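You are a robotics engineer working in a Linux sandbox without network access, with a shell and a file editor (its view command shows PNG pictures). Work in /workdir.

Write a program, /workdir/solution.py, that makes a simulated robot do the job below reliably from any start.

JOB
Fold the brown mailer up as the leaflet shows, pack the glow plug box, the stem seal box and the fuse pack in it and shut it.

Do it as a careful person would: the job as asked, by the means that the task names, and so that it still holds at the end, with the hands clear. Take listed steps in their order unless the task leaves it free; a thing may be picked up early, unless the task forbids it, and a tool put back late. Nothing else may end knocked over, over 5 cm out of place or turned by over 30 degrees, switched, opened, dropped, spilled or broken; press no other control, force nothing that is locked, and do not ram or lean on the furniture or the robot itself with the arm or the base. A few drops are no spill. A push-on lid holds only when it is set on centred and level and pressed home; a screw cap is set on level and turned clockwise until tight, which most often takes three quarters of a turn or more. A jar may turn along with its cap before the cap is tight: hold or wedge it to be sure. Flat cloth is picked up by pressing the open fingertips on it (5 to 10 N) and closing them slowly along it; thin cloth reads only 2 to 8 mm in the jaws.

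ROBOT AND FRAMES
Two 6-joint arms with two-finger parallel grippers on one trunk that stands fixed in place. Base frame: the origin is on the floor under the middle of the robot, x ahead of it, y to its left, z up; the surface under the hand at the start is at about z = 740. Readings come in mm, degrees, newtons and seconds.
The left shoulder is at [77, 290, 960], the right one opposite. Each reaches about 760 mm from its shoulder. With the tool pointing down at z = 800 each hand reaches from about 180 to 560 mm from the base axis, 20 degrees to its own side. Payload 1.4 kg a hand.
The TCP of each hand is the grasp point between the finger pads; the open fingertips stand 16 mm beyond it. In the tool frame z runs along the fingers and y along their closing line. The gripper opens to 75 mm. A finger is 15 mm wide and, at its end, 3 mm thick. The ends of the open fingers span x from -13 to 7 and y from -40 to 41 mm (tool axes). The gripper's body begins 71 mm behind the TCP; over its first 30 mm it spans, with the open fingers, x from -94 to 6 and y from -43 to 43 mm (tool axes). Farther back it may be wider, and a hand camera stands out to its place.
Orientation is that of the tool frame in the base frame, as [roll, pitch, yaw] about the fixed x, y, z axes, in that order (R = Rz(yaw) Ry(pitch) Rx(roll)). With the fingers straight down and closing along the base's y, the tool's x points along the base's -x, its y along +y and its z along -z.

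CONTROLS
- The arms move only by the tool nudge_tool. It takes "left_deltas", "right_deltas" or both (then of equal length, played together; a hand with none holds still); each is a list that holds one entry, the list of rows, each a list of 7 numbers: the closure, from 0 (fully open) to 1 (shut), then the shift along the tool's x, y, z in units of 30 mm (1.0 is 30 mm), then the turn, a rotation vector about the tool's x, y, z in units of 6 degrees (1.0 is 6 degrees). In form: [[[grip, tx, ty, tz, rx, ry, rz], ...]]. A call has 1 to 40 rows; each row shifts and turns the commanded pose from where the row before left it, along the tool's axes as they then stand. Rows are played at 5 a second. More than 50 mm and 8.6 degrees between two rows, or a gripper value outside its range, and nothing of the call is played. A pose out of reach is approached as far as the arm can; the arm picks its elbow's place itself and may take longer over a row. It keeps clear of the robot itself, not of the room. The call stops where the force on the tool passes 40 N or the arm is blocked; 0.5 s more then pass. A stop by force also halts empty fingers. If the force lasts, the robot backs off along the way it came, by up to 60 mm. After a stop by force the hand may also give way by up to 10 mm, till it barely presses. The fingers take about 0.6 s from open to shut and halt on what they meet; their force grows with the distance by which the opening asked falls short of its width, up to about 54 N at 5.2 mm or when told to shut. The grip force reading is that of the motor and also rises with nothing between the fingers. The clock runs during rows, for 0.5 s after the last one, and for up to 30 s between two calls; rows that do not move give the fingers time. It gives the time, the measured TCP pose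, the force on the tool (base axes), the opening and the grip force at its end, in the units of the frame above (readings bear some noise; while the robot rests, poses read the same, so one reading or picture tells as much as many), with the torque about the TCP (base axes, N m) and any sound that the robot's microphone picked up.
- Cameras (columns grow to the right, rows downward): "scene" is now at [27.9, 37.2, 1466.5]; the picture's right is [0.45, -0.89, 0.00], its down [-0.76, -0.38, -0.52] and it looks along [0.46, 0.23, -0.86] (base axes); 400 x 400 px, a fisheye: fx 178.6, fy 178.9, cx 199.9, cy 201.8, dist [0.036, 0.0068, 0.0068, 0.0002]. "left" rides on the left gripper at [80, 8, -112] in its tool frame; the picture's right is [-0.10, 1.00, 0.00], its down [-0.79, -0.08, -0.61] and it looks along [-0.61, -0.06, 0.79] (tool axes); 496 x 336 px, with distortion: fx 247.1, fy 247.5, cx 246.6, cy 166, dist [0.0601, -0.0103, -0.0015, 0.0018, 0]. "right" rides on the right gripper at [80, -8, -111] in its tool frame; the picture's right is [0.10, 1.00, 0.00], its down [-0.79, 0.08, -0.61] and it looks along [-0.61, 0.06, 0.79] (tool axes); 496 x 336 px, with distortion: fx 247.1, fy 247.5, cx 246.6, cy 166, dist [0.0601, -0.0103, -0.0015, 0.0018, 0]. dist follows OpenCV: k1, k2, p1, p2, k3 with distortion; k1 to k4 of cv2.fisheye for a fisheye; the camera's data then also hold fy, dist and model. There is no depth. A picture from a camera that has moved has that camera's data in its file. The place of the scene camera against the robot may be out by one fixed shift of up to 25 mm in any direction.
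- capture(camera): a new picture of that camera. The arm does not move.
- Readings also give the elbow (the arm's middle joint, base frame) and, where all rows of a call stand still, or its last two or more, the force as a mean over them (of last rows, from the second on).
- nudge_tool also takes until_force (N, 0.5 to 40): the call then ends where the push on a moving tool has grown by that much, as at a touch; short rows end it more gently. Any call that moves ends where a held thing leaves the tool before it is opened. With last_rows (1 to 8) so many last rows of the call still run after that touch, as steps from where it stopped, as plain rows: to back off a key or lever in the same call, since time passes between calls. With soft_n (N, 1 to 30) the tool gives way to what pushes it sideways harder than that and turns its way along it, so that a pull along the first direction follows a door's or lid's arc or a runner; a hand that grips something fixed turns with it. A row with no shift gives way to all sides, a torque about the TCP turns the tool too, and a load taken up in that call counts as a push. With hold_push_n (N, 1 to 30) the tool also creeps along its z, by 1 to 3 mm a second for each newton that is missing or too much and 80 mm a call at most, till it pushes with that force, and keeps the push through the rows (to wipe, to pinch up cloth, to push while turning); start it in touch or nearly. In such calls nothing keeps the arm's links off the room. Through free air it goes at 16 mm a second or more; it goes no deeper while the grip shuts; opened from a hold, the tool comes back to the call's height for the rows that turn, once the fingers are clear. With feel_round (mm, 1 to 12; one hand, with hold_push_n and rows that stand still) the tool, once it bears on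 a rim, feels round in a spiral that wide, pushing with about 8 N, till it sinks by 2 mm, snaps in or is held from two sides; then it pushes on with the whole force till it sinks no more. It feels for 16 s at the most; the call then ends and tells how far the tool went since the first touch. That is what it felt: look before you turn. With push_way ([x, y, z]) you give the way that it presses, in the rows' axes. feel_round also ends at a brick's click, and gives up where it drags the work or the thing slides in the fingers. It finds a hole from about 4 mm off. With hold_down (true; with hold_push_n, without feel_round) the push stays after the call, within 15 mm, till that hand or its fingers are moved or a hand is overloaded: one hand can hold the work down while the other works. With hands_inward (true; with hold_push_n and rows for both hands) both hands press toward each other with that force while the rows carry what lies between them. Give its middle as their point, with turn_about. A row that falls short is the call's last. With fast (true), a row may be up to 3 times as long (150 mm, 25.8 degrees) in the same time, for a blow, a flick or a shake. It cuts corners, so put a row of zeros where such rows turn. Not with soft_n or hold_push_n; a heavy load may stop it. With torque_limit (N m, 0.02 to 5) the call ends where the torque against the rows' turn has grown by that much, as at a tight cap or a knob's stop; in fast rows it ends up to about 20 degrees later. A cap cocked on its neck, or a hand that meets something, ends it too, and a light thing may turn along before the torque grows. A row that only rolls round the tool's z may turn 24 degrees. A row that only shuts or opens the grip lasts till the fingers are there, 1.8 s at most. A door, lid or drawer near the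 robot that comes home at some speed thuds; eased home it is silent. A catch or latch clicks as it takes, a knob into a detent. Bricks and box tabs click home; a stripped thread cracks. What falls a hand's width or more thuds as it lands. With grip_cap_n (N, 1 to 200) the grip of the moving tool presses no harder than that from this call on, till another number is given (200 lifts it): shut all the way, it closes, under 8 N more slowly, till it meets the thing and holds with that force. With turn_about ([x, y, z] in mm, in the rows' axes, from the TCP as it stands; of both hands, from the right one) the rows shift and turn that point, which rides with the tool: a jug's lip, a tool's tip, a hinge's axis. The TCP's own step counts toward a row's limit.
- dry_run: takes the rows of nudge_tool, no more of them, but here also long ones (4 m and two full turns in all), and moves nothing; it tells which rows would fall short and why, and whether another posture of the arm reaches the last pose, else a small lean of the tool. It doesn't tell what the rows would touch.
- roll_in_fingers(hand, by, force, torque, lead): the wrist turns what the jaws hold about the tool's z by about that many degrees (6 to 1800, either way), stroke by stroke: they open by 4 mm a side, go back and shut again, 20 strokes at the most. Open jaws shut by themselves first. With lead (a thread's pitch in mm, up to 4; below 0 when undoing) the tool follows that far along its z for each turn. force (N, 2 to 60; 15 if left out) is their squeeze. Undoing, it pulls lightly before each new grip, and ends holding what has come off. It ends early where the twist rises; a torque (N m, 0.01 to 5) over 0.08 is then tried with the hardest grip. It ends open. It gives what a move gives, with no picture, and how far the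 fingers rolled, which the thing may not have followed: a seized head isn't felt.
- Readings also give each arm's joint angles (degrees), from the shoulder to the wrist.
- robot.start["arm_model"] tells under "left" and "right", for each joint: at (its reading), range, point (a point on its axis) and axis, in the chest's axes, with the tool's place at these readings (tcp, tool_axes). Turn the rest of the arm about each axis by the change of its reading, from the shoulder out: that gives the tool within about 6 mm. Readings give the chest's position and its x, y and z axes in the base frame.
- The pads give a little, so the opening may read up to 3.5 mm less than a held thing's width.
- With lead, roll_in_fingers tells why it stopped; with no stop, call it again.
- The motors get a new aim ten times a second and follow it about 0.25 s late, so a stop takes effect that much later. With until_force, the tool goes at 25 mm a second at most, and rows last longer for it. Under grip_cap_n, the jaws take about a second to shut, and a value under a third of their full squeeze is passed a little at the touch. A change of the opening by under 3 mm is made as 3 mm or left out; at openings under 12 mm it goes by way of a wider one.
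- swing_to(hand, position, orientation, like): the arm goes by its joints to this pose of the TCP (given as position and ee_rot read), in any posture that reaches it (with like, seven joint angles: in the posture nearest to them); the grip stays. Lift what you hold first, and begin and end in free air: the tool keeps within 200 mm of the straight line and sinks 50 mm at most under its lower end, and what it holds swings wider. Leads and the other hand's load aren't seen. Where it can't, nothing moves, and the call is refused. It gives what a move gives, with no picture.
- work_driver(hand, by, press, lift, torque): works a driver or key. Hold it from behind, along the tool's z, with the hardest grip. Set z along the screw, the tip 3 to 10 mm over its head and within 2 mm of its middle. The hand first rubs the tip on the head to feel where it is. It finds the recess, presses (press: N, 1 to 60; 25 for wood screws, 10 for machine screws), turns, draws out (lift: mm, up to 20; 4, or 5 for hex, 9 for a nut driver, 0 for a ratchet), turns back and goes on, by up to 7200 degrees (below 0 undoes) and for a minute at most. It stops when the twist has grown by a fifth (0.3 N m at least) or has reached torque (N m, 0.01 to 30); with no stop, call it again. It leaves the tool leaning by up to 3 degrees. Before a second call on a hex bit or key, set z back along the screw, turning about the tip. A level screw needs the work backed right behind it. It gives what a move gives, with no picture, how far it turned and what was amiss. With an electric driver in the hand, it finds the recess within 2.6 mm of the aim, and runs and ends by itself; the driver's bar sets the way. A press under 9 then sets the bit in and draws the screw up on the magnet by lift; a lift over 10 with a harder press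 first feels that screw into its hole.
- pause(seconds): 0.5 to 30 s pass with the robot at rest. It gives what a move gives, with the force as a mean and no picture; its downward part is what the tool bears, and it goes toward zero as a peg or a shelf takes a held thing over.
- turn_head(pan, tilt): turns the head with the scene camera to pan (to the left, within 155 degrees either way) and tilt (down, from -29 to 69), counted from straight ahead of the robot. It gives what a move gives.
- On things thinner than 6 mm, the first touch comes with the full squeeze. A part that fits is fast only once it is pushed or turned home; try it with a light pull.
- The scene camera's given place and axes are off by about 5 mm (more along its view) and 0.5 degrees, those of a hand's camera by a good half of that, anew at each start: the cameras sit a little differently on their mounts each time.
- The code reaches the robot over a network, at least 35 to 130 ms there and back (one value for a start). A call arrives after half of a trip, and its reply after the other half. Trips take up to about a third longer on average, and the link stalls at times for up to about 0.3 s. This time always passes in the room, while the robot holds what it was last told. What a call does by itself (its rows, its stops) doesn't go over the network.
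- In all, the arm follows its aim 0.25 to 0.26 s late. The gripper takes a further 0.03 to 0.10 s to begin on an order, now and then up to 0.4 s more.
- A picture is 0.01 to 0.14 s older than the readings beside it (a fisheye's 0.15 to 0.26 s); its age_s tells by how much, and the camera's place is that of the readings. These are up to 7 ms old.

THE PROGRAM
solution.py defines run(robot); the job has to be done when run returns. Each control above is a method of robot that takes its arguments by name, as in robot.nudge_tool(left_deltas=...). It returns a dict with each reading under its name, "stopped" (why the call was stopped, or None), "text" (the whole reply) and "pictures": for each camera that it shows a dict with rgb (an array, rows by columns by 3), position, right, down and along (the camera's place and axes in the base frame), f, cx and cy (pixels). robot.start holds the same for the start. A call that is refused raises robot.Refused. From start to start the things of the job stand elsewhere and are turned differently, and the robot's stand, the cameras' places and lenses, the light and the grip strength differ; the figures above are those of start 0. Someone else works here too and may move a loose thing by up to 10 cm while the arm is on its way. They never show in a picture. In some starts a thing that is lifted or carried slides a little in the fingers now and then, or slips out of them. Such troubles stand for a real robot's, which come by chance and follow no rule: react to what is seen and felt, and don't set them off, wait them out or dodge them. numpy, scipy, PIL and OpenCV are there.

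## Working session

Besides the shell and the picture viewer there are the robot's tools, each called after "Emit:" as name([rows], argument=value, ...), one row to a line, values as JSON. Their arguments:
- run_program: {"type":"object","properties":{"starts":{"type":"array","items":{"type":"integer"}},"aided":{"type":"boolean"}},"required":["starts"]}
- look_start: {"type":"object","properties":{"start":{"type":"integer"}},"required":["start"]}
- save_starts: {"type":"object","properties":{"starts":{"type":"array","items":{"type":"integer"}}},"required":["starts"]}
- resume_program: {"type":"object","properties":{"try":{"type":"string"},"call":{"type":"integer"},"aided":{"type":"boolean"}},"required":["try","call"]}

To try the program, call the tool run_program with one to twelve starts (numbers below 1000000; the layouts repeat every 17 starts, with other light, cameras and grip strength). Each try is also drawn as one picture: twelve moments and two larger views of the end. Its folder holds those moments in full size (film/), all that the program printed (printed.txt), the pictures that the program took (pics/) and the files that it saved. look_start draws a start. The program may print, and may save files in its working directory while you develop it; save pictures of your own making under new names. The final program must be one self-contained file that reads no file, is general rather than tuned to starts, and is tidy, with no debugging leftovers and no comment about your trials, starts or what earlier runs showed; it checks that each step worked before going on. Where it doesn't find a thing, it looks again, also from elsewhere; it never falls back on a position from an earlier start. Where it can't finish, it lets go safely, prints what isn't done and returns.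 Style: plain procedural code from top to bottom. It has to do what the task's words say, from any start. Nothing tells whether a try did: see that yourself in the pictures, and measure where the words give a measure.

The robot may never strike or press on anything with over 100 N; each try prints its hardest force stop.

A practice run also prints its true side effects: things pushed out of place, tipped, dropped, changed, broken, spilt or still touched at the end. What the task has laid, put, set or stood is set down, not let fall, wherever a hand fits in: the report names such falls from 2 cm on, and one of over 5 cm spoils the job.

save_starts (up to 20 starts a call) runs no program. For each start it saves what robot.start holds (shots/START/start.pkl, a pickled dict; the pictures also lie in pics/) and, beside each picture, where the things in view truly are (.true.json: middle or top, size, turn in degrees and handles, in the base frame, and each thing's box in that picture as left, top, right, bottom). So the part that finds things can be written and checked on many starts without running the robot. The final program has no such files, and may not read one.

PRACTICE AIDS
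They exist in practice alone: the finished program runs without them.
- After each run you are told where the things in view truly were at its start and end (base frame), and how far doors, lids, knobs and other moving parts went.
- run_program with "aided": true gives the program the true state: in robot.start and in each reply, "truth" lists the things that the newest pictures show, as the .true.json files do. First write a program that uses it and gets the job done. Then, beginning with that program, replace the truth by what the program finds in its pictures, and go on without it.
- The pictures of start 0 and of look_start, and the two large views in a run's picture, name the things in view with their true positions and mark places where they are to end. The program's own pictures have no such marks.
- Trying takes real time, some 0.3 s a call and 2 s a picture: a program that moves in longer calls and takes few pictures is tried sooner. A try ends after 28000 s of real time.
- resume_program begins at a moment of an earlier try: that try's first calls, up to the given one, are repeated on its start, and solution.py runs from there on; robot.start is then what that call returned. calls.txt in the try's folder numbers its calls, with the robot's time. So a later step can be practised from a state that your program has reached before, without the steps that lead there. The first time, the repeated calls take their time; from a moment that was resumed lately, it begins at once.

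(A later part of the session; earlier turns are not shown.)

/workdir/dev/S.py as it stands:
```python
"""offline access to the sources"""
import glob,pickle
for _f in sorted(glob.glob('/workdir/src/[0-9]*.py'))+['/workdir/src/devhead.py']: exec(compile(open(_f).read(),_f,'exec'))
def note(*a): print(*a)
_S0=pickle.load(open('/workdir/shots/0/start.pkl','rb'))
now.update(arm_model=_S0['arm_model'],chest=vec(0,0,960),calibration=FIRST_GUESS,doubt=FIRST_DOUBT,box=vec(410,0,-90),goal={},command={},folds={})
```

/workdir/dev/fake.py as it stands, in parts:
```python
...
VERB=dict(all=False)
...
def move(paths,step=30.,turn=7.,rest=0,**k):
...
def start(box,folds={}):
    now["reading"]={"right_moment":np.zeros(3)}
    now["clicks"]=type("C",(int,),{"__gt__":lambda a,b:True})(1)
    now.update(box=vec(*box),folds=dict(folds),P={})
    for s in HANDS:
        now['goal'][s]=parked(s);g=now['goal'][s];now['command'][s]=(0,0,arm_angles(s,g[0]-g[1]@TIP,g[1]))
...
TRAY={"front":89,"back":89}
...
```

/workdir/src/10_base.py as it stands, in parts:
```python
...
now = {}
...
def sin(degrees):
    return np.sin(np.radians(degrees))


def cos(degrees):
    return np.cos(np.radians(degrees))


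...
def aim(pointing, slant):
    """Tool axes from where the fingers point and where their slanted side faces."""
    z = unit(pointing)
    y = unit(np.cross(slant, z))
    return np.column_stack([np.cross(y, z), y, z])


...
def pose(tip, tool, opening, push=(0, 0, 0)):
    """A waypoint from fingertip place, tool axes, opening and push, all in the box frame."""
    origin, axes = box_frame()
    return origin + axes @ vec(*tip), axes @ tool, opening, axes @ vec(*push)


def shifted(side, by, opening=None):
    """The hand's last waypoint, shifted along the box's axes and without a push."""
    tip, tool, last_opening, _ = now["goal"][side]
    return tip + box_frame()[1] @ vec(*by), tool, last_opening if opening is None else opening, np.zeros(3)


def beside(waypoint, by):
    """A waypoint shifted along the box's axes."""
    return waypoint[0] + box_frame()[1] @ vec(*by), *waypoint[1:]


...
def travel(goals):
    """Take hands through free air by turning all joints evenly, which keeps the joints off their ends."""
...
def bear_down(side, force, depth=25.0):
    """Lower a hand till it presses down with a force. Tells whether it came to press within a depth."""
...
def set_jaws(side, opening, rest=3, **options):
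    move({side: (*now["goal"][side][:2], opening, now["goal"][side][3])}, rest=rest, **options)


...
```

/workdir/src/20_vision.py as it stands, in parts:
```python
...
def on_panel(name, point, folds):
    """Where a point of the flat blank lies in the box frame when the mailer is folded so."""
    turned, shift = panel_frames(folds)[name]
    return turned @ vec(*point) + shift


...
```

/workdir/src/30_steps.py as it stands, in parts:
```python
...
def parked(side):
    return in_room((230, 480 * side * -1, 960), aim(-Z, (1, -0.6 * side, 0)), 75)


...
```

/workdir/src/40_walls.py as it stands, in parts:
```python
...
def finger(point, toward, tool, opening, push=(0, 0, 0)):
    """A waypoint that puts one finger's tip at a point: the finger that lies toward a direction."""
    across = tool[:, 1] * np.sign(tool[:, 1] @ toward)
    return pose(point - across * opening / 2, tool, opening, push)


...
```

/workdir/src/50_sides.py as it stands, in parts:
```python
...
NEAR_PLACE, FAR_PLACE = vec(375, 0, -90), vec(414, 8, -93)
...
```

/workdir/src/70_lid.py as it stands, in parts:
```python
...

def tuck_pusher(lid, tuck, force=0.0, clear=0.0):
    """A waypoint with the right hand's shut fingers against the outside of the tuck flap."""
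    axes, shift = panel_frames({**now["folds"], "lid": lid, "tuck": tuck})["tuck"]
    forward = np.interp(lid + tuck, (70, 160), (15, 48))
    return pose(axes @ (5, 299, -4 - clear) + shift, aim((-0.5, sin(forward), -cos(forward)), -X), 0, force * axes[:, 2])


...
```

```bash
cd /workdir; cat src/40_walls.py src/25_cartons.py
```

```text
# ---------------------------------------------------------------- front and back wall

FRONT_AT_REST = 74


def finger(point, toward, tool, opening, push=(0, 0, 0)):
    """A waypoint that puts one finger's tip at a point: the finger that lies toward a direction."""
    across = tool[:, 1] * np.sign(tool[:, 1] @ toward)
    return pose(point - across * opening / 2, tool, opening, push)


def leaning(side, lean, slant=Y):
    """Tool axes for fingers that point down and by so many degrees inward from their own side."""
    return aim((-side * sin(lean), 0, -cos(lean)), slant)


def backed_off(side, distance, opening=None):
    """The hand's last waypoint, drawn back along the fingers."""
    tip, tool, last_opening, _ = now["goal"][side]
    return tip - distance * tool[:, 2], tool, last_opening if opening is None else opening, np.zeros(3)


def peel_ear(side, y, lean):
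    """Lift a flat ear by friction on its edge while the other hand holds the blank."""
    out, length, opening, tool = side * X, 57, 30, leaning(side, lean)
    edge, spot, holder = vec(side * 157, y, 0), vec(-side * 10, y, 0), leaning(-side, 20)
    move({side: finger(edge + 8 * out + 45 * Z, out, tool, opening), -side: pose(spot + 45 * Z, holder, 0)})
    move({side: finger(edge + 8 * out + 5 * Z, out, tool, opening), -side: pose(spot + 8 * Z, holder, 0)},
         step=15, rest=1)
    move({side: finger(edge + 8 * out, out, tool, opening), -side: pose(spot + 3 * Z, holder, 0, 3 * out - 17 * Z)},
         step=3, rest=1)
    bear_down(side, 9, 12)
    outer_finger = np.sign(tool[:, 1] @ out) * opening / 2 * Y
    edge[2] = tip_of(side, outer_finger)[2]
    move({side: [finger(edge + 8 * out, out, tool, opening, -3 * Z),
                 finger(edge, out, tool, opening, -10 * out - 3.5 * Z)]}, step=2, rest=1)
    note("edge", edge, tip_of(side, outer_finger))  #dev
    hinge = vec(tip_of(side, outer_finger)[0], y, edge[2]) - length * out
    sweep = [hinge + length * (out * cos(angle) + Z * sin(angle)) for angle in range(0, 49, 4)]
    move({side: [finger(point, out, tool, opening, -10 * out) for point in sweep]}, step=4, rest=2)
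    move({side: [finger(sweep[-1] + 4 * out + 4 * Z, out, tool, opening),
                 finger(sweep[-1] + 35 * out + 10 * Z, out, tool, opening)]}, step=8)


def ear_grip(side, wall, wall_angle, ear_angle, skew, slant, radius=30):
    """Fingertip place and tool axes for pinching an ear, at these angles of the wall and the ear."""
    way = 1 if wall == "back" else -1
    axes, shift = panel_frames({wall: wall_angle, (wall + " ear", side): ear_angle})[wall + " ear", side]
    tool = aim(axes @ (-side * cos(skew), -way * sin(skew), 0), axes @ Y * way * slant)
    return axes @ (side * (99.8 + radius), way * 112, 1.5) + shift, tool


def pinch_lifted_ear(side, wall, skew, slant):
    """Slide one finger under an ear that stands ajar and pinch it."""
    out, opening = side * X, 56
    tip, tool = ear_grip(side, wall, 0, 45, skew, slant)
    steep = ear_grip(side, wall, 0, 45, 21, slant)[1]
    under = tool[:, 1] * np.sign(tool[:, 1] @ out)
    move({side: [finger(vec(side * x, tip[1], z), out, steep, opening) for x, z in [(195, 35), (178, 15), (166, 13)]]},
         step=12, turn=6, rest=1)
    low = 9 + np.clip(lag_of(side)[2], -4, 4)
    move({side: [finger(vec(side * x, tip[1], low), out, steep, opening) for x in (162, 140)]}, step=6)
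    move({side: [finger(tip + 6 * under, out, steep, 30), finger(tip + 3 * under, out, steep, 12), pose(tip, tool, 12)]},
         step=5, turn=5)
    set_jaws(side, 0, 4)
    return has_card(side)


def swing_wall(side, wall, stations, skew, slant, radius=30):
    """Turn a wall by its pinched ear. Each station gives the wall's angle, the ear's and the mailer's place."""
    path = []
    for a, b in zip(stations, stations[1:]):
        for wall_angle, ear_angle, *place in np.linspace(a, b, 5)[1:]:
            now["box"] = vec(*place)
            path.append(pose(*ear_grip(side, wall, wall_angle, ear_angle, skew, slant, radius), 0))
    move({side: path}, step=12, turn=4, rest=2)
    now["folds"].update({wall: wall_angle - 6, (wall + " ear", side): ear_angle})


def withdraw(side, by):
    """Move a hand clear of the mailer, then to its parking place."""
    move({side: shifted(side, by)}, step=20)
    travel({side: parked(side)})


def let_go(side):
    move({side: backed_off(side, 0, 36)}, rest=3)
    move({side: shifted(side, (side * 60, 0, 10))}, step=20)
    withdraw(side, (side * 40, -30, 50))


def take_flat_ear(wall, place, skew, slant):
    """Slide the mailer to a place, peel a wall's right ear off the table and pinch it."""
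    for lean in (10, 13, 8, 11, 15):
        slide_mailer([place])
        peel_ear(1, 97 if wall == "back" else -97, lean)
        if pinch_lifted_ear(1, wall, skew, slant):
            withdraw(-1, (-45, 0, 70))
            return
        note("RETRY peel")  #dev
        set_jaws(1, 30)
        withdraw(1, (50, 0, 40))
        withdraw(-1, (-45, 0, 70))
        locate({})
    raise GiveUp(f"the {wall} wall could not be lifted")


def hand_over_back_wall():
    """Take the half raised back wall by its left ear too, and let go of the right one."""
    for _ in range(3):
        measure([take_view(0)], {"back": 10, ("back ear", 1): 10})
        tip, tool = ear_grip(-1, "back", now["folds"]["back"], 0, 52, -1, 24)
        travel({-1: pose(tip + vec(-90, 0, 40), tool, 40)})
        measure([take_view(0), take_view(-1)], {"back": 5, ("back ear", 1): 5}, (5, 5, 2), (12, 8, 5, 4, 3))
        tip, tool = ear_grip(-1, "back", now["folds"]["back"], 0, 52, -1, 24)
        move({-1: [pose(tip - 55 * X, tool, 40), pose(tip, tool, 40)]}, step=12, rest=1)
        set_jaws(-1, 0, 4)
        if has_card(-1):
            set_jaws(1, 36)
            move({1: backed_off(1, 60)}, step=20)
            travel({1: parked(1)})
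            return
        note("RETRY handover")  #dev
        let_go(-1)
    raise GiveUp("the back wall could not be handed over")


def fold_back_wall():
    """Raise the back wall and hold it overbent for a while, so that it stays nearly upright."""
    take_flat_ear("back", WORKPLACE, 21, 1)
    first, middle, last = now["box"].copy(), vec(370, 0, -87), vec(400, 0, -86)
    swing_wall(1, "back", [(0, 45, *first), (40, 42, *(first + middle) / 2), (78, 38, *middle)], 21, 1)
    hand_over_back_wall()
    first = now["box"].copy()
    swing_wall(-1, "back", [(now["folds"]["back"], 0, *first), (105, 0, *(first + last) / 2), (136, 0, *last)], 52, -1, 24)
    wait(20)
    swing_wall(-1, "back", [(136, 0, *last), (105, 0, *last), (82, 0, *last)], 52, -1, 24)
    let_go(-1)
    locate({"back": 10, ("back ear", 1): 15})


def fold_front_wall():
    """Raise the front wall in the same way."""
    take_flat_ear("front", vec(470, 0, -79), 39, -1)
    first, last = now["box"].copy(), vec(370, 0, -90)
    swing_wall(1, "front", [(0, 45, *first), (30, 36, *first), (65, 14, *(first + last) / 2), (100, 0, *last),
                            (131, -6, *last)], 39, -1)
    wait(20)
    swing_wall(1, "front", [(131, -6, *last), (105, 0, *last), (80, 3, *last)], 39, -1)
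    let_go(1)
    now["folds"]["front"] = FRONT_AT_REST
    locate({"back": 5})


# ---------------------------------------------------------------- finding the cartons

THICK = 17.0
# Length, width, and the colour's direction and least full strength in the plane of warmth and purpleness.
CARTONS = {"stem seal box": (85, 54, -104, 0.12), "fuse pack": (76, 46, -35, 0.15), "glow plug box": (115, 42, 45, 0.19)}


def oblong(length, width):
    return mirrored([(length / 2, -width / 2), (length / 2, width / 2)])


def carton_cells(name, place):
    return footprint([oblong(*CARTONS[name][:2])], place)


def carton_corners(name, place, level=0.0):
    """The eight corners of a carton that lies flat at x, y and a turn, so high over the table."""
    corners = np.array([(x, y, z) for z in (0, THICK) for x, y in oblong(*CARTONS[name][:2])])
    return corners @ rot(place[2] * Z).T + (place[0], place[1], TABLE + level)


def carton_colour(picture, name):
    """How much each pixel has a carton's colour, from 0 to 1; which pixels are grey; their brightness."""
    warm, purple, light = colours(picture)
    grey = (np.hypot(warm, purple) < 0.12) & (light > 120)
    warm, purple = warm - np.median(warm[grey]), purple - np.median(purple[grey])
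    direction, strength = CARTONS[name][2:]
    along = warm * cos(direction) + purple * sin(direction)
    return np.clip(1.8 * along / strength - 0.8, 0, 1) * (along > 0.9 * np.hypot(warm, purple)) * (light > 40), grey, light


def fit_carton(view, name, guess, turns, level=0.0):
    """The place near a guess where a carton's outline covers most of its colour and least of the table.

    Returns the place, the share of the outline that this explains, and the share of the colour that it covers.
    """
    picture, camera = view["picture"], true_camera(view, now["calibration"])
    own, grey, light = carton_colour(picture, name)
    corners = project(picture, camera, carton_corners(name, guess, level))
    size = np.ptp(corners, axis=0).max()
    left, top = np.int32(np.maximum(corners.mean(0) - size, 0))
    right, bottom = np.int32(np.maximum(corners.mean(0) + size, 0))
    window = np.s_[top:bottom + 1, left:right + 1]
    if own[window].sum() < 10 or not grey[window].any():
        return guess, 0.0, 0.0
    shade = light[window] / np.median(light[window][grey[window]])
    evidence = own[window] - (1 - own[window]) * np.interp(shade, (0.3, 0.5, 1.15, 1.4), (0, 1, 1, 0))
    zoom = 160 / size
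    evidence, own = (cv2.resize(np.float32(image), None, fx=zoom, fy=zoom) for image in (evidence, own[window]))

    def covered(place):
        pixels = (project(picture, camera, carton_corners(name, place, level)) - (left, top) + 0.5) * zoom - 0.5
        outline = cv2.convexHull(np.int32(np.clip(pixels, -999, 999) * 16))
        return cv2.fillConvexPoly(np.zeros(own.shape, np.uint8), outline, 1, shift=4)

    def gain(place):
        return cv2.sumElems(evidence * covered(place))[0]

    best = max((guess + vec(0, 0, turn) for turn in turns), key=gain)
    best = climb(gain, best, (12, 8, 8, 4, 4, 2, 2, 1, 1, 0.5))
    inside = covered(best)
    return best, gain(best) / max(1, inside.sum()), np.sum(own * inside) / own.sum()


def find_carton(view, name, level=0.0):
    """A carton's place from the patches of its colour within reach on the table; None if none fits."""
    own = on_table(view, carton_colour(view["picture"], name)[0], level + 12)
    patches = cv2.morphologyEx(np.uint8(own > 0.5), cv2.MORPH_CLOSE, np.ones((5, 5)))
    count, labels = cv2.connectedComponents(patches)
    best = (0.3, None)
    for label in range(1, count):
        spots = GROUND[labels == label]
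        x, y, _ = spots.mean(0)
        if 0.35 < len(spots) * CELL ** 2 / np.prod(CARTONS[name][:2]) < 2.5 and 160 < x < 800 and abs(y) < 640:
            place, explained, covered = fit_carton(view, name, vec(x, y, 0), range(0, 180, 12), level)
            note("  cand", name, place, round(explained, 2), round(covered, 2)) if DEV.get("cand") else 0  #dev
            if explained * covered > best[0]:
                best = explained * covered, place
    return best[1]
```

```bash
cd /workdir; cat src/20_vision.py
```

```text
# ---------------------------------------------------------------- the mailer's shape

def mirrored(half):
    return half + [(-x, y) for x, y in half[::-1]]


def arc(x, y, radius, first, last):
    return [(x + radius * cos(a), y + radius * sin(a)) for a in np.linspace(first, last, 5)]


def blank_panels():
    """For each panel: its parent, its direction from the crease, the crease's place, its outline."""
    ear = [(99.8, 64), (152, 64), (157, 68), (157, 116), (133, 130), (99.8, 132)]
    wing = [(92, 137), (100, 138), (110, 141.5), (120, 147.5), (130, 155.5), (140, 166), (150, 179),
            (155.5, 188), (155.5, 225), (92, 248)]
    inner = [(183, 58.6), (253, 56), (253, 44), (256, 42), (256, 22), (253, 20)]
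    panels = {
        "bottom": (None, Y, 0, mirrored([(103, -61.5), (103, 61.5)])),
        "front": ("bottom", -Y, 61.5, mirrored(arc(0, -134.5, 11, 80, 0) + [(100, -134.5), (100, -61.5)])),
        "back": ("bottom", Y, 61.5, mirrored([(100, 61.5), (100, 134.5)])),
        "lid": ("back", Y, 134.5, mirrored([(92, 134.5), (92, 254)])),
        "tuck": ("lid", Y, 254, mirrored([(88, 254)] + arc(76, 308, 12, 0, 90))),
    }
    for side in HANDS:
        for name, parent, crease, outline in [
            ("front ear", "front", 99.8, [(x, -y) for x, y in ear]),
            ("back ear", "back", 99.8, ear),
            ("wing", "lid", 92, wing),
            ("outer", "bottom", 103, [(103, -63), (176.3, -63), (176.3, 63), (103, 63)]),
            ("top", ("outer", side), 176.3, [(176.3, -58.8), (183, -58.8), (183, 58.8), (176.3, 58.8)]),
            ("inner", ("top", side), 183, inner + [(x, -y) for x, y in inner[::-1]]),
        ]:
            panels[name, side] = parent, side * X, crease, [(side * x, y) for x, y in outline]
    return panels


def rim_points():
    """Points all round every panel: the panel's number, the point, and the direction along the rim."""
    found = []
    for number, (_, _, _, outline) in enumerate(PANELS.values()):
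        corners = np.array(outline, float)
        following = np.roll(corners, -1, 0)
        sense = np.sign(np.sum(corners[:, 0] * following[:, 1] - corners[:, 1] * following[:, 0]))
        for a, b in zip(corners, following):
            count = max(1, round(np.linalg.norm(b - a) / 3))
            found += [[number, *(a + (b - a) * (i + 0.5) / count), 0, *(sense * unit(b - a)), 0] for i in range(count)]
    found = np.array(found)
    return found[:, 0].astype(int), found[:, 1:4], found[:, 4:]


PANELS = blank_panels()
BLANK = [outline for _, _, _, outline in PANELS.values()]
RIM_PANEL, RIM_POINT, RIM_ALONG = rim_points()


def panel_frames(folds, box=(0, 0, 0), height=0.0):
    """Turn and shift that take each panel from the flat blank to its folded place."""
    frames = {"bottom": (rot(box[2] * Z), vec(box[0], box[1], height))}
    for name, (parent, outward, crease, _) in PANELS.items():
        if parent:
            hinge = outward * crease + 1.5 * Z
            fold = rot(np.cross(outward, Z) * folds.get(name, 0))
            turned, shift = frames[parent]
            frames[name] = turned @ fold, shift + turned @ (hinge - fold @ hinge)
    return frames


def on_panel(name, point, folds):
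    """Where a point of the flat blank lies in the box frame when the mailer is folded so."""
    turned, shift = panel_frames(folds)[name]
    return turned @ vec(*point) + shift


def on_panels(frames, numbers, points):
    turns, shifts = (np.array([frames[name][i] for name in PANELS]) for i in (0, 1))
    return np.einsum("nij,nj->ni", turns[numbers], points) + shifts[numbers]


# ---------------------------------------------------------------- cameras

def project(picture, camera, points):
    seen = (points - camera[0]) @ camera[1]
    k = picture["dist"]
    if picture["model"] == "fisheye":
        radius = np.hypot(seen[..., 0], seen[..., 1]) + 1e-9
        angle = np.arctan2(radius, seen[..., 2])
        scale = angle * np.polyval([k[3], k[2], k[1], k[0], 1], angle ** 2) / radius
        x, y = seen[..., 0] * scale, seen[..., 1] * scale
    else:
        a, b = (np.clip(seen[..., i] / np.maximum(seen[..., 2], 1e-3), -1.6, 1.6) for i in (0, 1))
        square = a * a + b * b
        scale = np.polyval([k[4], k[1], k[0], 1], square)
        x = a * scale + 2 * k[2] * a * b + k[3] * (square + 2 * a * a)
        y = b * scale + k[2] * (square + 2 * b * b) + 2 * k[3] * a * b
    return np.stack([picture["f"] * x + picture["cx"], picture["fy"] * y + picture["cy"]], -1)


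def given_camera(picture):
    u, _, v = np.linalg.svd(np.column_stack([picture["right"], picture["down"], picture["along"]]))
    return vec(*picture["position"]), u @ v


def mounted_camera(view, calibration):
    """A hand camera's pose relative to the hand as it is read, with its mount corrected."""
    place, axes = view["camera"]
    mount = arm_errors(view["side"], calibration)[1]
    return place + view["tool"] @ mount[:3], rot(view["tool"] @ mount[3:]) @ axes


def true_camera(view, calibration):
    if not view["side"]:
        place, axes = view["camera"]
        return place + calibration[30:33], rot(calibration[33:36]) @ axes
    place, axes = mounted_camera(view, calibration)
    turned, shift = arm_shift(view["side"], view["angles"], calibration)
    return turned @ place + shift, turned @ axes


def take_view(side):
    """A picture from a hand's camera or, with side 0, from the head's."""
    name = HANDS.get(side, "scene")
    reply = now["robot"].capture(camera=name)
    picture = reply["pictures"][name]
    view = {"side": side, "picture": picture, "camera": given_camera(picture), "edges": card_edges(picture)}
    if side:
        view["tcp"], view["tool"], view["angles"] = read_pose(side, now["reading"])
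    keep_view(view, reply)  #dev
    return view


def colours(picture):
    """Warmth (red over blue), purpleness (red and blue over green) and brightness of each pixel."""
    red, green, blue = cv2.split(cv2.GaussianBlur(picture["rgb"].astype(np.float32), (0, 0), 0.6) + 2)
    light = red + green + blue
    return (red - blue) / light, (red + blue - 2 * green) / light, light


def sample(image, pixels):
    height, width = image.shape[:2]
    columns, rows = np.clip(np.round(pixels).astype(int), 0, [width - 1, height - 1]).T
    return image[rows, columns]


def card_edges(picture):
    """Pixels and outward normals along the border between brown card and the bare table."""
    nothing = np.zeros((0, 2)), np.zeros((0, 2))
    warm, purple, light = colours(picture)
    brown = (warm > 0.09) & (warm < 0.26) & (np.abs(purple + 0.02) < 0.06) & (light > 200)
    solid = cv2.erode(brown.astype(np.uint8), np.ones((5, 5)))
    if solid.sum() < 50:
        return nothing
    card = [np.median(channel[solid > 0]) for channel in (warm, purple, light)]
    grey = (cv2.dilate(solid, np.ones((25, 25))) > 0) & (warm < card[0] - 0.09) & (light > 0.5 * card[2])
    if grey.sum() < 50:
        return nothing
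    table = [np.median(channel[grey]) for channel in (warm, purple)]
    share = (warm - table[0]) / (card[0] - table[0])
    is_card = (np.abs(share - 1) < 0.4) & (np.abs(purple - card[1]) < 0.05) & (light > 0.3 * card[2])
    is_table = (np.abs(share) < 0.35) & (np.abs(purple - table[1]) < 0.04) & (np.abs(light / card[2] - 0.95) < 0.5)
    fine = cv2.resize(np.clip(share, 0, 1), None, fx=4, fy=4, interpolation=cv2.INTER_LINEAR) > 0.5
    lines = [(line[:, 0] + 0.5) / 4 - 0.5
             for line in cv2.findContours(fine.astype(np.uint8), cv2.RETR_LIST, cv2.CHAIN_APPROX_NONE)[0]
             if len(line) > 60]
    pixels = np.vstack([line[::6] for line in lines])
    along = np.vstack([(np.roll(line, -8, 0) - np.roll(line, 8, 0))[::6] for line in lines])
    normals = np.c_[-along[:, 1], along[:, 0]] / (np.linalg.norm(along, axis=1)[:, None] + 1e-9)
    good = (pixels > 3).all(1) & (pixels < vec(*light.shape[::-1]) - 4).all(1)
    good &= sample(is_card, pixels - 4 * normals)
    good &= sample(is_table, pixels + 2.5 * normals) & sample(is_table, pixels + 4 * normals)
    return pixels[good] + normals[good] / 8, normals[good]


def silhouette(picture, camera, frames):
    """The rim points that stand out against the background: panel, flat point, pixel, normal."""
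    height, width = picture["rgb"].shape[:2]
    under, over = (on_panels(frames, RIM_PANEL, RIM_POINT + level * Z) for level in (0, 3))
    low, high = project(picture, camera, under), project(picture, camera, over)
    covered = np.zeros((2 * height, 2 * width), np.uint8)
    for number in range(len(PANELS)):
        for face in (low, high):
            cv2.fillPoly(covered, [np.int32((face[RIM_PANEL == number] * 2 + 0.5) * 16)], 1, shift=4)
    along = project(picture, camera, on_panels(frames, RIM_PANEL, RIM_POINT + RIM_ALONG)) - low
    along *= (np.sign(np.sum((over - under) * (camera[0] - under), 1)) / (np.linalg.norm(along, axis=1) + 1e-9))[:, None]
    normals = np.c_[-along[:, 1], along[:, 0]]
    upper = np.sum((high - low) * normals, 1)[:, None] > 0
    points, pixels = RIM_POINT + 3 * Z * upper, np.where(upper, high, low)
    seen = (under - camera[0]) @ camera[1]
    good = (seen[:, 2] > 0.55 * np.linalg.norm(seen, axis=1)) & (pixels > -30).all(1)
    good &= (pixels < [width + 30, height + 30]).all(1)
    for gap in (1.5, 3):
        good &= sample(covered, (pixels + gap * normals) * 2 + 0.5) == 0
    return RIM_PANEL[good], points[good], pixels[good], normals[good]


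def fit_outline(views, state, guess, spread, reaches, also=None):
    """Fit unknowns so that the mailer's outline lies on the edges in the views.

    state(unknowns) gives the panels' frames and a camera pose for each view. Returns the unknowns,
    their covariance and the number of edge points that agree in the end.
    """
    values, prior, scale = guess, np.linalg.inv(spread), np.sqrt(np.diag(spread)) / 100
    for reach in reaches:
        frames, cameras = state(values)
        nudged = [state(values + step) for step in np.diag(scale)]
        weight, pull, agreeing = prior.copy(), prior @ (guess - values), 0
        for number, view in enumerate(views):
            picture, (edges, edge_normals) = view["picture"], view["edges"]
            panels, points, pixels, normals = silhouette(picture, cameras[number], frames)
            if len(pixels) < 5 or len(edges) < 5:
                continue
            far, nearest = cKDTree(np.c_[pixels, reach * normals]).query(np.c_[edges, reach * edge_normals])
            misses = np.sum((edges - pixels[nearest]) * normals[nearest], 1)
            trust = (far < 1.5 * reach + 3) * np.clip(1 - (misses / reach) ** 2, 0, 1) ** 2 / (4 + reach ** 2)
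            slopes = np.array([np.sum((project(picture, c[number], on_panels(f, panels, points)) - pixels) * normals, 1)
                               for f, c in nudged])[:, nearest] / scale[:, None]
            weight += (slopes * trust) @ slopes.T
            pull += slopes @ (trust * misses)
            agreeing += np.sum((trust > 0) & (np.abs(misses) < 1.5))
        if also:
            misses = also(values)
            slopes = np.array([misses - also(values + step) for step in np.diag(scale)]) / scale[:, None]
            weight += slopes @ slopes.T
            pull += slopes @ misses
        values = values + np.linalg.solve(weight, pull)
    return values, np.linalg.inv(weight), agreeing


def fingertip_pixels(views):
    """Where the two open fingertips end in a hand's pictures; None if they don't stand out."""
    light = np.median([view["picture"]["rgb"].sum(-1) for view in views], 0).astype(np.float32)
    found = []
    for column, row in np.int32(project(views[0]["picture"], views[0]["camera"], fingertip_points(views[0]))):
        patch = cv2.resize(light[row - 20:row + 25, column - 22:column + 22], None, fx=4, fy=4)
        dark, bright = np.percentile(patch[-40:], 10), np.median(patch[:20])
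        _, labels, stats, _ = cv2.connectedComponentsWithStats(np.uint8(patch < (dark + bright) / 2))
        if bright < 1.3 * dark or len(stats) < 2:
            return None
        rows, columns = np.nonzero(labels == 1 + np.argmax(stats[1:, cv2.CC_STAT_AREA]))
        found.append(vec(columns[rows < rows.min() + 6].mean() + 0.5, rows.min()) / 4 + [column - 22.5, row - 20.5])
    return np.array(found)


def fingertip_points(view):
    return view["tcp"] + np.array([[6.8, -39, 13], [6.8, 39, 13]]) @ view["tool"].T


def calibrate(views):
    """Refine the arms' and cameras' errors, and the blank's place, from views of the flat blank."""
    tips = []
    for side in HANDS:
        own = [view for view in views if view["side"] == side]
        pixels = fingertip_pixels(own)
        if pixels is not None:
            tips.append((own[0], pixels))

    def fingertip_misses(values):
        return np.ravel([pixels - project(view["picture"], mounted_camera(view, values), fingertip_points(view))
                         for view, pixels in tips]) / 0.4

    def state(values):
        return panel_frames({}, values[36:], TABLE), [true_camera(view, values) for view in views]

    spread = np.diag(vec(*np.zeros(36), 15, 15, 3) ** 2)
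    spread[:36, :36] = now["doubt"]
    values, spread, agreeing = fit_outline(views, state, np.r_[now["calibration"], now["box"]], spread,
                                           (45, 35, 25, 18, 12, 8, 5, 4, 3), fingertip_misses)
    now["calibration"], now["box"], now["doubt"] = values[:36], values[36:], spread[:36, :36]
    note("calibrated", agreeing, sum(len(v["edges"][0]) for v in views), len(tips), fingertip_misses(values), values[36:])  #dev
    return agreeing / max(1, sum(len(view["edges"][0]) for view in views))


ARM_GUESS = [0, -0.4, 1.25, -0.3, 0, 0] + [0] * 6 + [1, 0, -3.8]
ARM_DOUBT = [0.4, 0.1, 0.15, 2.5, 2, 2.5] + [3] * 3 + [0.4] * 3 + [1.2, 1.2, 0.8]
FIRST_GUESS = vec(*ARM_GUESS, *ARM_GUESS, 0, 0, 0, 0, 0, 0)
FIRST_DOUBT = np.diag(vec(*ARM_DOUBT, *ARM_DOUBT, 15, 15, 15, 0.7, 0.7, 0.7) ** 2)


CELL = 4.0
GROUND = np.stack(np.meshgrid(np.arange(0, 950, CELL), np.arange(-700, 700, CELL), [TABLE], indexing="ij"), -1)[:, :, 0]


def on_table(view, image, height=0.0):
    """An image from the head camera, laid out on the cells of the table."""
    pixels = np.float32(project(view["picture"], true_camera(view, now["calibration"]), GROUND + height * Z))
    return cv2.remap(np.float32(image), pixels[..., 0], pixels[..., 1], cv2.INTER_LINEAR)


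def grown(cells, by):
    """A map of the table's cells, grown by so many mm; below zero it shrinks."""
    if by < 0:
        return ~grown(~cells, -by)
    return cv2.distanceTransform(np.uint8(~cells), cv2.DIST_L2, 5) * CELL <= by


def footprint(outlines, place):
    """The table's cells under outlines that lie at x, y and a turn."""
    cells = np.zeros(GROUND.shape[:2], np.uint8)
    for outline in outlines:
        corners = np.array(outline) @ rot(place[2] * Z)[:2, :2].T + place[:2] - GROUND[0, 0, :2]
        cv2.fillPoly(cells, [np.int32(np.round(corners / CELL))[:, ::-1]], 1)
    return cells > 0


def share_under(cells, outlines, turn, margin=0.0):
    """For outlines laid on each cell of the table at a turn: the share of them that lies on marked cells."""
    shape = np.float32(grown(footprint(outlines, vec(*GROUND[100, 100, :2], turn)), margin)[:201, :201])
    return cv2.filter2D(np.float32(cells), -1, shape / shape.sum(), borderType=cv2.BORDER_REPLICATE)


def card_pixels(picture):
    warm, purple, light = colours(picture)
    return (warm > 0.085) & (warm < 0.32) & (np.abs(purple + 0.02) < 0.06) & (light > 60)


def find_blank(view):
    """The flat blank's place and turn, from the brown cells of the table; None if it isn't seen."""
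    brown = grown(grown(on_table(view, card_pixels(view["picture"]), 3) > 0.5, -12), 12)
    best = (0.75, None)
    for yaw in range(-180, 180, 3):
        shares = share_under(brown, BLANK, yaw)
        if shares.max() > best[0]:
            best = shares.max(), vec(*GROUND.reshape(-1, 3)[shares.argmax(), :2], yaw)
    return best[1]


def mailer_pixels(view, folds, box):
    """The pixels that the mailer covers in a view if it lies and is folded so."""
    camera, covered = true_camera(view, now["calibration"]), np.zeros(view["picture"]["rgb"].shape[:2], np.uint8)
    pixels = project(view["picture"], camera, on_panels(panel_frames(folds, box, TABLE), RIM_PANEL, RIM_POINT))
    for number in range(len(PANELS)):
        cv2.fillPoly(covered, [np.int32(pixels[RIM_PANEL == number] * 16)], 1, shift=4)
    return covered > 0


def climb(gain, place, steps):
    """The best place and turn that is found by trying ever shorter steps in all directions."""
    for step in steps:
        place = max((place + step * (vec(*way) - 1) * (1, 1, 0.5) for way in np.ndindex(3, 3, 3)), key=gain)
    return place


def measure(views, doubts, slack=(15, 15, 5), reaches=(25, 18, 12, 8, 5, 4, 3)):
    """Update the mailer's place, and the folds named in doubts, from views. Tells how well they fit."""
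    names = list(doubts)
    cameras = [true_camera(view, now["calibration"]) for view in views]

    def state(values):
        return panel_frames({**now["folds"], **dict(zip(names, values[3:]))}, values[:3], TABLE), cameras

    guess = np.r_[now["box"], [now["folds"].get(name, 0) for name in names]]
    values, spread, agreeing = fit_outline(views, state, guess, np.diag(vec(*slack, *doubts.values()) ** 2), reaches)
    now["box"] = values[:3]
    now["folds"].update(zip(names, values[3:]))
    note("measured", now["box"], {(k if isinstance(k, str) else k[0] + "-+"[k[1] > 0]): round(v) for k, v in zip(names, values[3:])}, agreeing, "of", sum(len(view["edges"][0]) for view in views))  #dev
    return agreeing / max(1, sum(len(view["edges"][0]) for view in views))


def locate(doubts):
    """Find the mailer anew with the head camera, even if it was moved far, and measure the folds in doubts."""
    view = take_view(0)
    card = card_pixels(view["picture"])

    def gain(box):
        return np.sum(2 * card[mailer_pixels(view, now["folds"], box)] - 1)

    found = climb(gain, now["box"], (32, 32, 16, 16, 16, 8, 8, 4))
    if gain(found) > 1.15 * gain(now["box"]):
        note("moved", now["box"], found)  #dev
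        now["box"] = found
    measure([view], doubts)
    return view
```

```bash
cd /workdir; tail -42 runs/067_start1750/log.txt | cut -c1-220; cat dev/tlid.py; cat dev/build.py; cat dev/sum.sh
```

```text
987 run r[122.  56. 152.] e[-2. -0. -2.] F[-3. -5.  1.] o70  box(416,7,-94) Rw=44
988 run r[112.  49. 152.] e[-2. -1. -1.] F[-3. -5.  1.] o70  lid=5 Rw=64 tuck=1
990 run r[100.  47. 155.] e[-2.  1.  3.] F[-2.  4. -1.] o70  Rw=83
991 run r[ 87.  45. 156.] e[-3.  0.  3.] F[-2.  4. -1.] o70  box(416,8,-94) Rw=103
992 run r[ 77.  45. 157.] e[-2. -2.  4.] F[-2.  1. -1.] o70  Rw=118
993 run r[ 67.  51. 157.] e[-1. -1.  3.] F[-2.  5. -1.] o70  Rw=134
995 run r[ 61.  49. 155.] e[-2. -2.  2.] F[-1. -1. -1.] o20  box(418,7,-93) lid=4 Rw=165 tuck=2
996 run r[ 62.  49. 155.] e[-1. -3.  2.] F[-2.  5.  0.] o6  box(420,8,-93) lid=5 Rw=172
998 leave_edge r[ 61.  51. 156.] e[-2.  0.  3.] F[ 0.  3. -1.] o60  Rw=142
1001 leave_edge r[201.  55. 162.] e[-1.  5. -3.] F[ 2.  4. -1.] o60  box(420,7,-93) Rw=93
1010 crease_tuc l[-50.  13. 195.] e[ 0. -4.  1.] F[ 0.  1. -5.] o2  box(422,6,-94) B=90 lid=4 tuck=83
1019 crease_tuc l[-50.  21. 218.] e[ 0. -1. -0.] F[ 0. -1.  0.] o2  box(419,6,-92) lid=2 tuck=51
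1020 leave_edge l[-51.  19. 211.] e[-1. -3. -7.] F[-0.  1.  2.] o30  lid=1 tuck=47
1023 leave_edge l[-202.   16.  225.] e[-0.  3.  1.] F[-2.  3. -2.] o30  
=== MARK flaps t 1028.9 (419,6,-92) B=90 F=90 Li=88 Lw=93 Lt=91 Rw=93 Rt=91 tuck=47 own [421.   8. -94.]
1036 tuck_in r[  4.  23. 228.] e[-1. -1. -1.] F[ 3. -4. -1.] o0  lid=2 tuck=48
1042 tuck_in r[  6. -73. 149.] e[ 1. -1. -2.] F[ 2. -2. -1.] o0  B=91 lid=41 tuck=67
1051 tuck_in l[-2. 70. 37.] e[-2. -1. -5.] F[-1. -7.  1.] o0  box(418,6,-92) tuck=68
1052 tuck_in r[  6. -73. 149.] e[ 1. -0. -2.] F[ 1. -0. -2.] o0 l[-2. 70. 37.] e[-2.  2. -5.] F[-1. -8.  1.] o0  
1053 tuck_in r[  7. -74. 140.] e[ 2. -2. -2.] F[-0.  0. -3.] o0 l[-1. 69. 38.] e[-1.  1. -4.] F[-1. -8.  1.] o0  lid=43 tuck=72
1055 tuck_in r[  7. -71. 130.] e[ 2. -3. -3.] F[-1.  2. -4.] o0 l[-1. 69. 39.] e[-1.  1. -3.] F[-0. -8. -0.] o0  lid=44 tuck=81
1056 tuck_in r[  8. -65. 123.] e[ 3. -1. -1.] F[-2.  2. -4.] o0 l[ 0. 68. 41.] e[ 0. -0. -1.] F[ 1. -2. -0.] o0  tuck=91
1058 tuck_in r[  8. -56. 117.] e[ 3.  2. -1.] F[-3.  4. -4.] o0 l[-0. 67. 41.] e[-0. -1. -1.] F[-0. -2. -0.] o0  tuck=103
1059 tuck_in r[  7. -48. 114.] e[2. 3. 3.] F[-1.  2. -4.] o0 l[-1. 66. 42.] e[-1. -2.  0.] F[-0. -4. -3.] o0  box(419,6,-92) lid=42 tuck=113
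1060 tuck_in r[  6. -39. 110.] e[1. 4. 2.] F[-3.  2. -2.] o0 l[-2. 57. 41.] e[ -2. -11.  -1.] F[ 0. -5. -0.] o0  box(410,6,-90) lid=25 tuck=61
1062 tuck_in r[  5. -39. 107.] e[-0.  7.  6.] F[ 1.  0. -2.] o0 l[-2. 55. 42.] e[ -2. -13.   0.] F[ 2.  6. -1.] o0  box(409,6,-90)
1063 tuck_in r[  4. -41.  98.] e[-1.  6.  5.] F[ 0.  0. -3.] o0 l[-2. 55. 43.] e[ -2. -13.   1.] F[ 1.  5. -0.] o0  
1064 tuck_in r[  3. -45.  89.] e[-2.  7.  5.] F[ 1. -0. -2.] o0 l[-2. 55. 42.] e[ -2. -13.  -0.] F[-1. -3. -1.] o0  
1065 tuck_in r[  4. -49.  78.] e[-1.  6.  4.] F[-1. -0. -2.] o0 l[-1. 56. 43.] e[ -1. -12.   1.] F[2. 6. 0.] o0  box(408,6,-89)
1068 tuck_in r[  1. -79.  88.] e[-4.  2.  0.] F[ 3. -1.  2.] o0 l[-0. 79. 42.] e[-0. -4. -0.] F[-1. -4.  0.] o0  
1072 tuck_in r[ 12. -12. 136.] e[-3.  7.  4.] F[-3.  3. -0.] o0 l[-167.   67.   65.] e[ 3. -1. -2.] F[-0. -1.  2.] o0  box(419,2,-87) B=88 lid=9 tuck=59
=== MARK tucked t 1077.6 (420,2,-87) B=88 F=90 Li=88 Lw=93 Lt=91 lid=11 Rw=93 Rt=91 tuck=61 own [421.   8. -94.]
1082 press_lid r[ 14. -35.  81.] e[-1.  1.  2.] F[-0.  2. -3.] o0  lid=19 tuck=98
1088 press_lid r[ 15. -35.  69.] e[-0.  1.  1.] F[-2.  1. -4.] o0  box(422,2,-86) lid=23 tuck=106
1090 press_lid r[ 13. -35. 107.] e[-2.  1. -1.] F[ 1. -0.  2.] o0  box(426,3,-86) B=89 lid=19 tuck=72
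1092 press_lid r[ 92. -31. 139.] e[-3.  5.  1.] F[ 2. -2. -0.] o0  tuck=61
moved [420.6   7.6 -93.6] [428.6   3.6 -87.6]
measured [424.9   5.  -87. ] {} 21 of 159
measured [426.7   1.4 -84.6] {} 155 of 410
peek box(441,-52,-73) B=90 F=90 Lfe=90 Li=88 Lw=93 Lo=90 Lt=91 Ri=89 Rw=92 Ro=90 Rt=91 tuck=56
peek box(418,126,-64) B=90 F=90 Lfe=90 Li=89 Lw=93 Lt=91 lid=32 Rw=92 Ro=90 Rt=90 tuck=58
=== MARK shut t 1115.5 (418,126,-64) B=90 F=90 Li=89 Lw=93 Lt=91 lid=24 Rw=92 Rt=90 tuck=58 Lfe=90 Lo=90 Ri=89 Ro=90 own [427.   1. -85.]
import fake,S
from fake import *
F={**TRAY,'back':90,'lid':0}
start(FAR_PLACE,F)
fold_lid_flaps();print('--');now['folds'].update(lid=4,tuck=48)
# follow the folds while driving
_tp=S.tuck_pusher
def tp(l,t,*a,**k):
    r=_tp(l,t,*a,**k);now['folds'].update(lid=l,tuck=t);return r
S.tuck_pusher=tp
tuck_in();press_lid()
"""build.py [final] < extra code : concatenates src/ into solution.py"""
import sys,glob,re
final=len(sys.argv)>1 and sys.argv[1]=='final'
src=[open(f).read() for f in sorted(glob.glob('/workdir/src/[0-9]*.py'))]
if final: text=''.join(l for l in ''.join(src).splitlines(True) if not l.rstrip().endswith('#dev'))
else: text=''.join(src)+'\n'+open('/workdir/src/devhead.py').read()+sys.stdin.read()
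compile(text,'solution.py','exec')
open('/workdir/solution.py','w').write(text)
#!/bin/bash
n=${1:-$(ls -d /workdir/runs/*/ | sort -V | tail -1 | xargs basename | cut -d_ -f1)}
for d in $(ls -d /workdir/runs/${n}_*/ | sort -V); do s=${d##*start}; s=${s%/}
echo "## $(basename $d) L$((s%17)): $(grep MARK $d/log.txt | sed -E 's/=== MARK (.*) t ([0-9]+).*/\1@\2/' | tail -${2:-1} | tr '\n' ' ') $(grep -c ^park $d/log.txt) parks $(grep -E "RETRY|^moved" $d/log.txt | cut -c1-60| tr '\n' ' ')"
grep -E '!!' $d/log.txt | sed -E 's/^([0-9]+ [a-z_]+).*!! /\1 /; s/out of reach, approached as far as the arm can//; s/\(1 is at the shoulder\)//' | cut -c1-130 | head -4; grep -E "Error" $d/printed.txt | tail -1
done
```

```bash
cd /workdir; cat dev/fake.py; tail -25 solution.py; cat dev/seat.py
```

```text
"""fake robot: checks joint margins, table clearance, panel hits and hand gaps of every move"""
from chk import *
import sys,types
CL={}
def _cloud(o,side):
    k=(round(o/3)*3,side)
    if k not in CL: CL[k]=cloud(*k)
    return CL[k]
VERB=dict(all=False)
def _state(side,g,q):
    tip,T,o,_=g;q=arm_angles(side,tip-T@TIP,T,q);c=arm_chain(side,q)
    mg=np.minimum(q-LIM[:,0],LIM[:,1]-q);m=mg.min() if np.linalg.norm(c[0]-tip+T@TIP)<2 else -99
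    P,lab=_cloud(o,side);ax,pt=c[2][4],c[3][4];u=unit(np.cross(ax,(.3,.5,.8)));v=np.cross(ax,u)
    Mo=np.array([pt+ax*a+30*(u*cos(b)+v*sin(b)) for a in (0,22,45) for b in range(0,360,30)])
    return q,m,int(mg.argmin()),np.vstack([P@T.T+tip,Mo]),np.r_[lab,[5]*len(Mo)]
def move(paths,step=30.,turn=7.,rest=0,**k):
    goals=fine_steps(paths,max(step,10),max(turn,5));f=sys._getframe(1)
    if f.f_code.co_name=='travel': f=f.f_back
    M={s:(99,0) for s in paths};Zc={s:999 for s in paths};H={s:{} for s in paths};G=999;XB={s:999 for s in paths};LF={s:(999,0) for s in paths}
    for i in range(len(next(iter(goals.values())))):
        for s in paths:
            q,m,j,P,lab=_state(s,goals[s][i],now['command'][s][2]);now['goal'][s]=goals[s][i];now['command'][s]=(0,0,q);now['P'][s]=P
            M[s]=min(M[s],(round(m),j));far=lab%10>0;Zc[s]=min(Zc[s],round(P[far,2].min()-TABLE))
            near=(np.abs(P[:,1])<440)&(P[:,2]<865)
            if near.any(): XB[s]=min(XB[s],round(P[near,0].min()))
            B=to_box(P)
            pts=arm_chain(s,q)[3];A=np.linspace(pts[2],pts[3],12)
            for Q,r,tag in((P,0,None),(A,40,'forearm')):
                u=(Q-(568,115,740))@rot(30*Y);d=np.linalg.norm(np.c_[np.maximum(-u[:,0],0),np.maximum(-u[:,1],0),np.maximum(u[:,2]-300,0)],axis=1)-r+np.minimum(-u[:,0],0)*(u[:,1]>0)
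                LF[s]=min(LF[s],(round(d.min()),tag or LABEL[lab[d.argmin()]]))
            for n,(R,t) in panel_frames(now['folds']).items():
                if abs(R[2,2])>.99 and t[2]<1 and now['folds'].get(n,0)==0 and abs(on_panel(n,(*PANELS[n][3][1],0),now['folds'])[2])<5: continue
                Q=(B[far]-t)@R;d=np.hypot(sample(SD[n],Q[:,:2]+500),np.maximum(np.abs(Q[:,2]-1.5)-1.5,0));a=d.argmin()
                nm=(n if isinstance(n,str) else n[0]+'-+'[n[1]>0])
                if d[a]<H[s].get(nm,(7,))[0]: H[s][nm]=(round(float(d[a])),LABEL[lab[far][a]])
        if len(now['P'])==2: G=min(G,round(cKDTree(now['P'][1][::3]).query(now['P'][-1][::3])[0].min()))
    out=''
    for s in paths:
        w=(f" m{M[s][0]}j{M[s][1]}" if M[s][0]<10 else '')+(f" z{Zc[s]}" if Zc[s]<12 else '')+(f" x{XB[s]}" if XB[s]<165 else '')+(f" LEAF{LF[s]}" if LF[s][0]<25 else '')+''.join(f" {n}:{v[0]}{v[1]}" for n,v in H[s].items())
        if w: out+=' '+HANDS[s][0]+w
    if G<50: out+=f' gap{G}'
    if out or VERB['all']: print(f"{f.f_code.co_name}:{f.f_lineno}",out)
    return True
def tip_of(side,offset=(0,0,0)): g=now['goal'][side];return to_box(g[0]+g[1]@vec(*offset))
def opening_of(side): return 6.
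LABEL[5]='motor'
def take_view(s): return None
def measure(*a,**k): return 1.
def locate(*a,**k): now['folds'].setdefault('lid',0)
def need(*a,**k): print('--',a)
def parts(): return ''
def mark(n): print('--',n)
def note(*a): pass
def wait(s): pass
def start(box,folds={}):
    now["reading"]={"right_moment":np.zeros(3)}
    now["clicks"]=type("C",(int,),{"__gt__":lambda a,b:True})(1)
    now.update(box=vec(*box),folds=dict(folds),P={})
    for s in HANDS:
        now['goal'][s]=parked(s);g=now['goal'][s];now['command'][s]=(0,0,arm_angles(s,g[0]-g[1]@TIP,g[1]))
def push_of(s): return vec(0,0,-30)
import S as _S
for _n in 'parts push_of move tip_of opening_of take_view locate need measure mark note wait'.split(): setattr(_S,_n,globals()[_n])

TRAY={"front":89,"back":89}
for _s in (1,-1): TRAY.update({(n,_s):90 for n in("front ear","back ear","outer","top","inner")})
    now["clicks"] = 0
    now.update(_pk.loads(best[4]))
    now["robot"], now["reading"] = robot, robot.start
    return now.get("mark")
def need(name, **ranges):
    take_view(0); mark(name); parts(changed=True)
    seen = [SHORT[t['name'][13:]] for t in now["reading"].get("truth", []) if "now" in t]
    for k, (lo, hi) in ranges.items():
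        v = DEV.get("old", {}).get(k + "=")
        if v is not None and k in seen and not lo <= float(v) <= hi:
            note("!!! FAILED", name, k, v); raise GiveUp(name)
def run(robot):
    resumed(robot)
    side=1
    start = wing_pusher(side, -36)
    travel({side: beside(start, (side * 90, 0, 40))})
    move({side: start}, step=20)
    for angle in np.linspace(-10, 130, 10): move({side: wing_pusher(side, angle)}, step=6)
    move({side: [edge_grip(side, "lid", 63, opening) for opening in (60, 46, 32, 20)]})
    set_jaws(side, 0)
    leave_edge(side, "lid", 60)
    now["folds"]["wing", side] = 92
    withdraw(1, (30, 0, 0))
    crease_tuck_flap(-1); need("flaps")
    tuck_in(); mark("tucked"); press_lid(); need("shut")
import glob,re,sys
for d in sorted(glob.glob('/workdir/runs/'+sys.argv[1])):
    st={};out=[];cur=None;cl=[]
    for l in open(d+'/log.txt'):
        st.update(re.findall(r' (\w+)=(-?\d+)',l));w=l.split()
        if len(w)<3: continue
        if w[1]=='clamp_ears':
            m=re.search(r'l\[([^\]]*)\] e\[([^\]]*)\]',l);cl.append(f"{st.get('B')}@{m[1].split()[1].rstrip('.')}")
        if w[1]=='seat_tabs' and cur is None and ' o3' in l or w[1]=='seat_tabs' and cur is None and ' o4' in l and 0: 
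            if not out or float(w[0])-out[-1]['end']>15: cur=dict(n=0,side=w[2][0],B=[],F=[],end=0,click='-');out.append(cur)
        if cur is not None:
            if w[1] in('pinch_unde','seat_tabs','move','bear_down') or not w[0].isdigit():
                if w[0].isdigit(): cur['end']=float(w[0])
                if cur['click']=='-':
                    cur['B'].append(int(st['B']));cur['F'].append(int(st['F']));cur['n']+=w[1]=='pinch_unde'
                    if 'click' in l: cur['click']='CLICK'
            else: cur=None
    if out: print(d[-13:],'clamp',*cl[1:],*[f"| {o['side']} {o['click']} n={o['n']//2} B={min(o['B'])}..{max(o['B'])} F={min(o['F'])}..{max(o['F'])}" for o in out])
```

```bash
cd /workdir
python3 - <<'EOF'
s=open('src/70_lid.py').read()
i=s.index('def tuck_pusher')
s=s[:i]+'''def lid_cup(lid, tuck, push=0.0, clear=0.0):
    """A waypoint with one of the right fingertips on the tuck flap and the other on the lid, or over it."""
    folds = {**now["folds"], "lid": lid, "tuck": tuck}
    front, rear = on_panel("tuck", (5, 294, -1), folds), on_panel("lid", (5, 232, -1), folds)
    span = rear - front
    forward = max(10, np.degrees(np.arctan2(span[2], span[1])))
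    tool = aim((-0.5, sin(forward), -cos(forward)), -X)
    return finger(front - (2.5 + clear) * tool[:, 2], -Y, tool, np.linalg.norm(span), push * Y)


def lid_presser(lid):
    """A waypoint with the rear one of the right fingertips on top of the lid, near its front edge."""
    point = on_panel("lid", (5, 236, -3), {**now["folds"], "lid": lid})
    return finger(point, Y, aim((-0.5, sin(15), -cos(15)), -X), 42)


def back_stop(push=0.0, clear=0.0):
    """A waypoint with the left hand's shut fingers against the outside of the back wall."""
    return pose((0, 68 + clear, 42), aim((cos(12), -sin(12), -1), X), 0, -push * Y)


def tuck_in():
    """Bring the lid down, steer the tuck flap inside the front wall while the left hand backs the mailer, press it shut."""
    lid, tuck = now["folds"]["lid"], now["folds"]["tuck"]
    above = lid_cup(lid, tuck, clear=40)
    travel({1: beside(above, (110, 0, 10))})
    move({1: [above, lid_cup(lid, tuck, clear=8)]}, step=15)
    move({1: [lid_cup(*station) for station in np.linspace((lid, tuck), (50, 68), 7)]}, step=6, rest=1)
    travel({-1: beside(back_stop(), (-170, 0, 25))})
    move({-1: [beside(back_stop(clear=18), (-120, 0, 10)), back_stop(clear=18), back_stop(clear=3)]}, step=15, rest=1)
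    stations = [*np.linspace((50, 68, 0), (52, 118, 3.2), 7), (55, 119, 3.2), (58, 118, 3.2), (62, 115, 3), (66, 112, 2.5)]
    for station in stations: move({1: lid_cup(*station), -1: back_stop(station[2])}, step=4, rest=1)  #dev
    move({1: lid_presser(68), -1: back_stop(clear=15)}, step=4, turn=5)
    now["folds"].update(lid=68, tuck=100)
    move({-1: [shifted(-1, (-120, 0, 10)), shifted(-1, (-170, -15, 25))]}, step=15)
    travel({-1: parked(-1)})
    move({1: [lid_presser(lid) for lid in range(70, 91, 4)]}, step=4, rest=1)
    bear_down(1, 12, 12)
    set_jaws(1, 42)
    move({1: shifted(1, 30 * Z)}, step=5, rest=2)
    move({1: [shifted(1, (0, -30, 60)), shifted(1, (130, -30, 70))]}, step=20)
    now["folds"].update(lid=90, tuck=90)
'''
open('src/70_lid.py','w').write(s)
EOF
cat > dev/tlid.py <<'EOF'
import fake,S
from fake import *
F={**TRAY,'back':90,'lid':2,'tuck':48,('wing',1):93,('wing',-1):93}
start(FAR_PLACE,F)
_tp=S.lid_cup
def tp(l,t,*a,**k):
    r=_tp(l,t,*a,**k);now['folds'].update(lid=l,tuck=t);return r
S.lid_cup=tp
VERB['all']=True
tuck_in()
EOF
cd dev; cat S.py | head -5; python3 tlid.py
```

```text
"""offline access to the sources"""
import glob,pickle
for _f in sorted(glob.glob('/workdir/src/[0-9]*.py'))+['/workdir/src/devhead.py']: exec(compile(open(_f).read(),_f,'exec'))
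def note(*a): print(*a)
_S0=pickle.load(open('/workdir/shots/0/start.pkl','rb'))
tuck_in:124 
tuck_in:125 
tuck_in:126 
tuck_in:127 
tuck_in:128  l back:2fin- lid:2fin-
tuck_in:130  l back:0fin- lid:0fin-
tuck_in:130  l back:0fin- lid:0fin-
tuck_in:130  l back:0fin- lid:0fin-
tuck_in:130  l back:0fin- lid:0fin-
tuck_in:130  l back:0fin- lid:0fin-
tuck_in:130  l back:0fin- lid:0fin-
tuck_in:130  l back:0fin- lid:0fin-
tuck_in:130  l back:0fin- lid:0fin-
tuck_in:130  l back:0fin- lid:0fin-
tuck_in:130  l back:0fin- lid:0fin-
tuck_in:130  l back:0fin- lid:0fin-
tuck_in:131  l back:1fin- lid:1fin-
tuck_in:133 
tuck_in:134 
tuck_in:135  r lid:0fin- tuck:0fin-
set_jaws:296  r lid:0fin- tuck:0fin-
tuck_in:138  r lid:0fin- tuck:0fin-
tuck_in:139 
```

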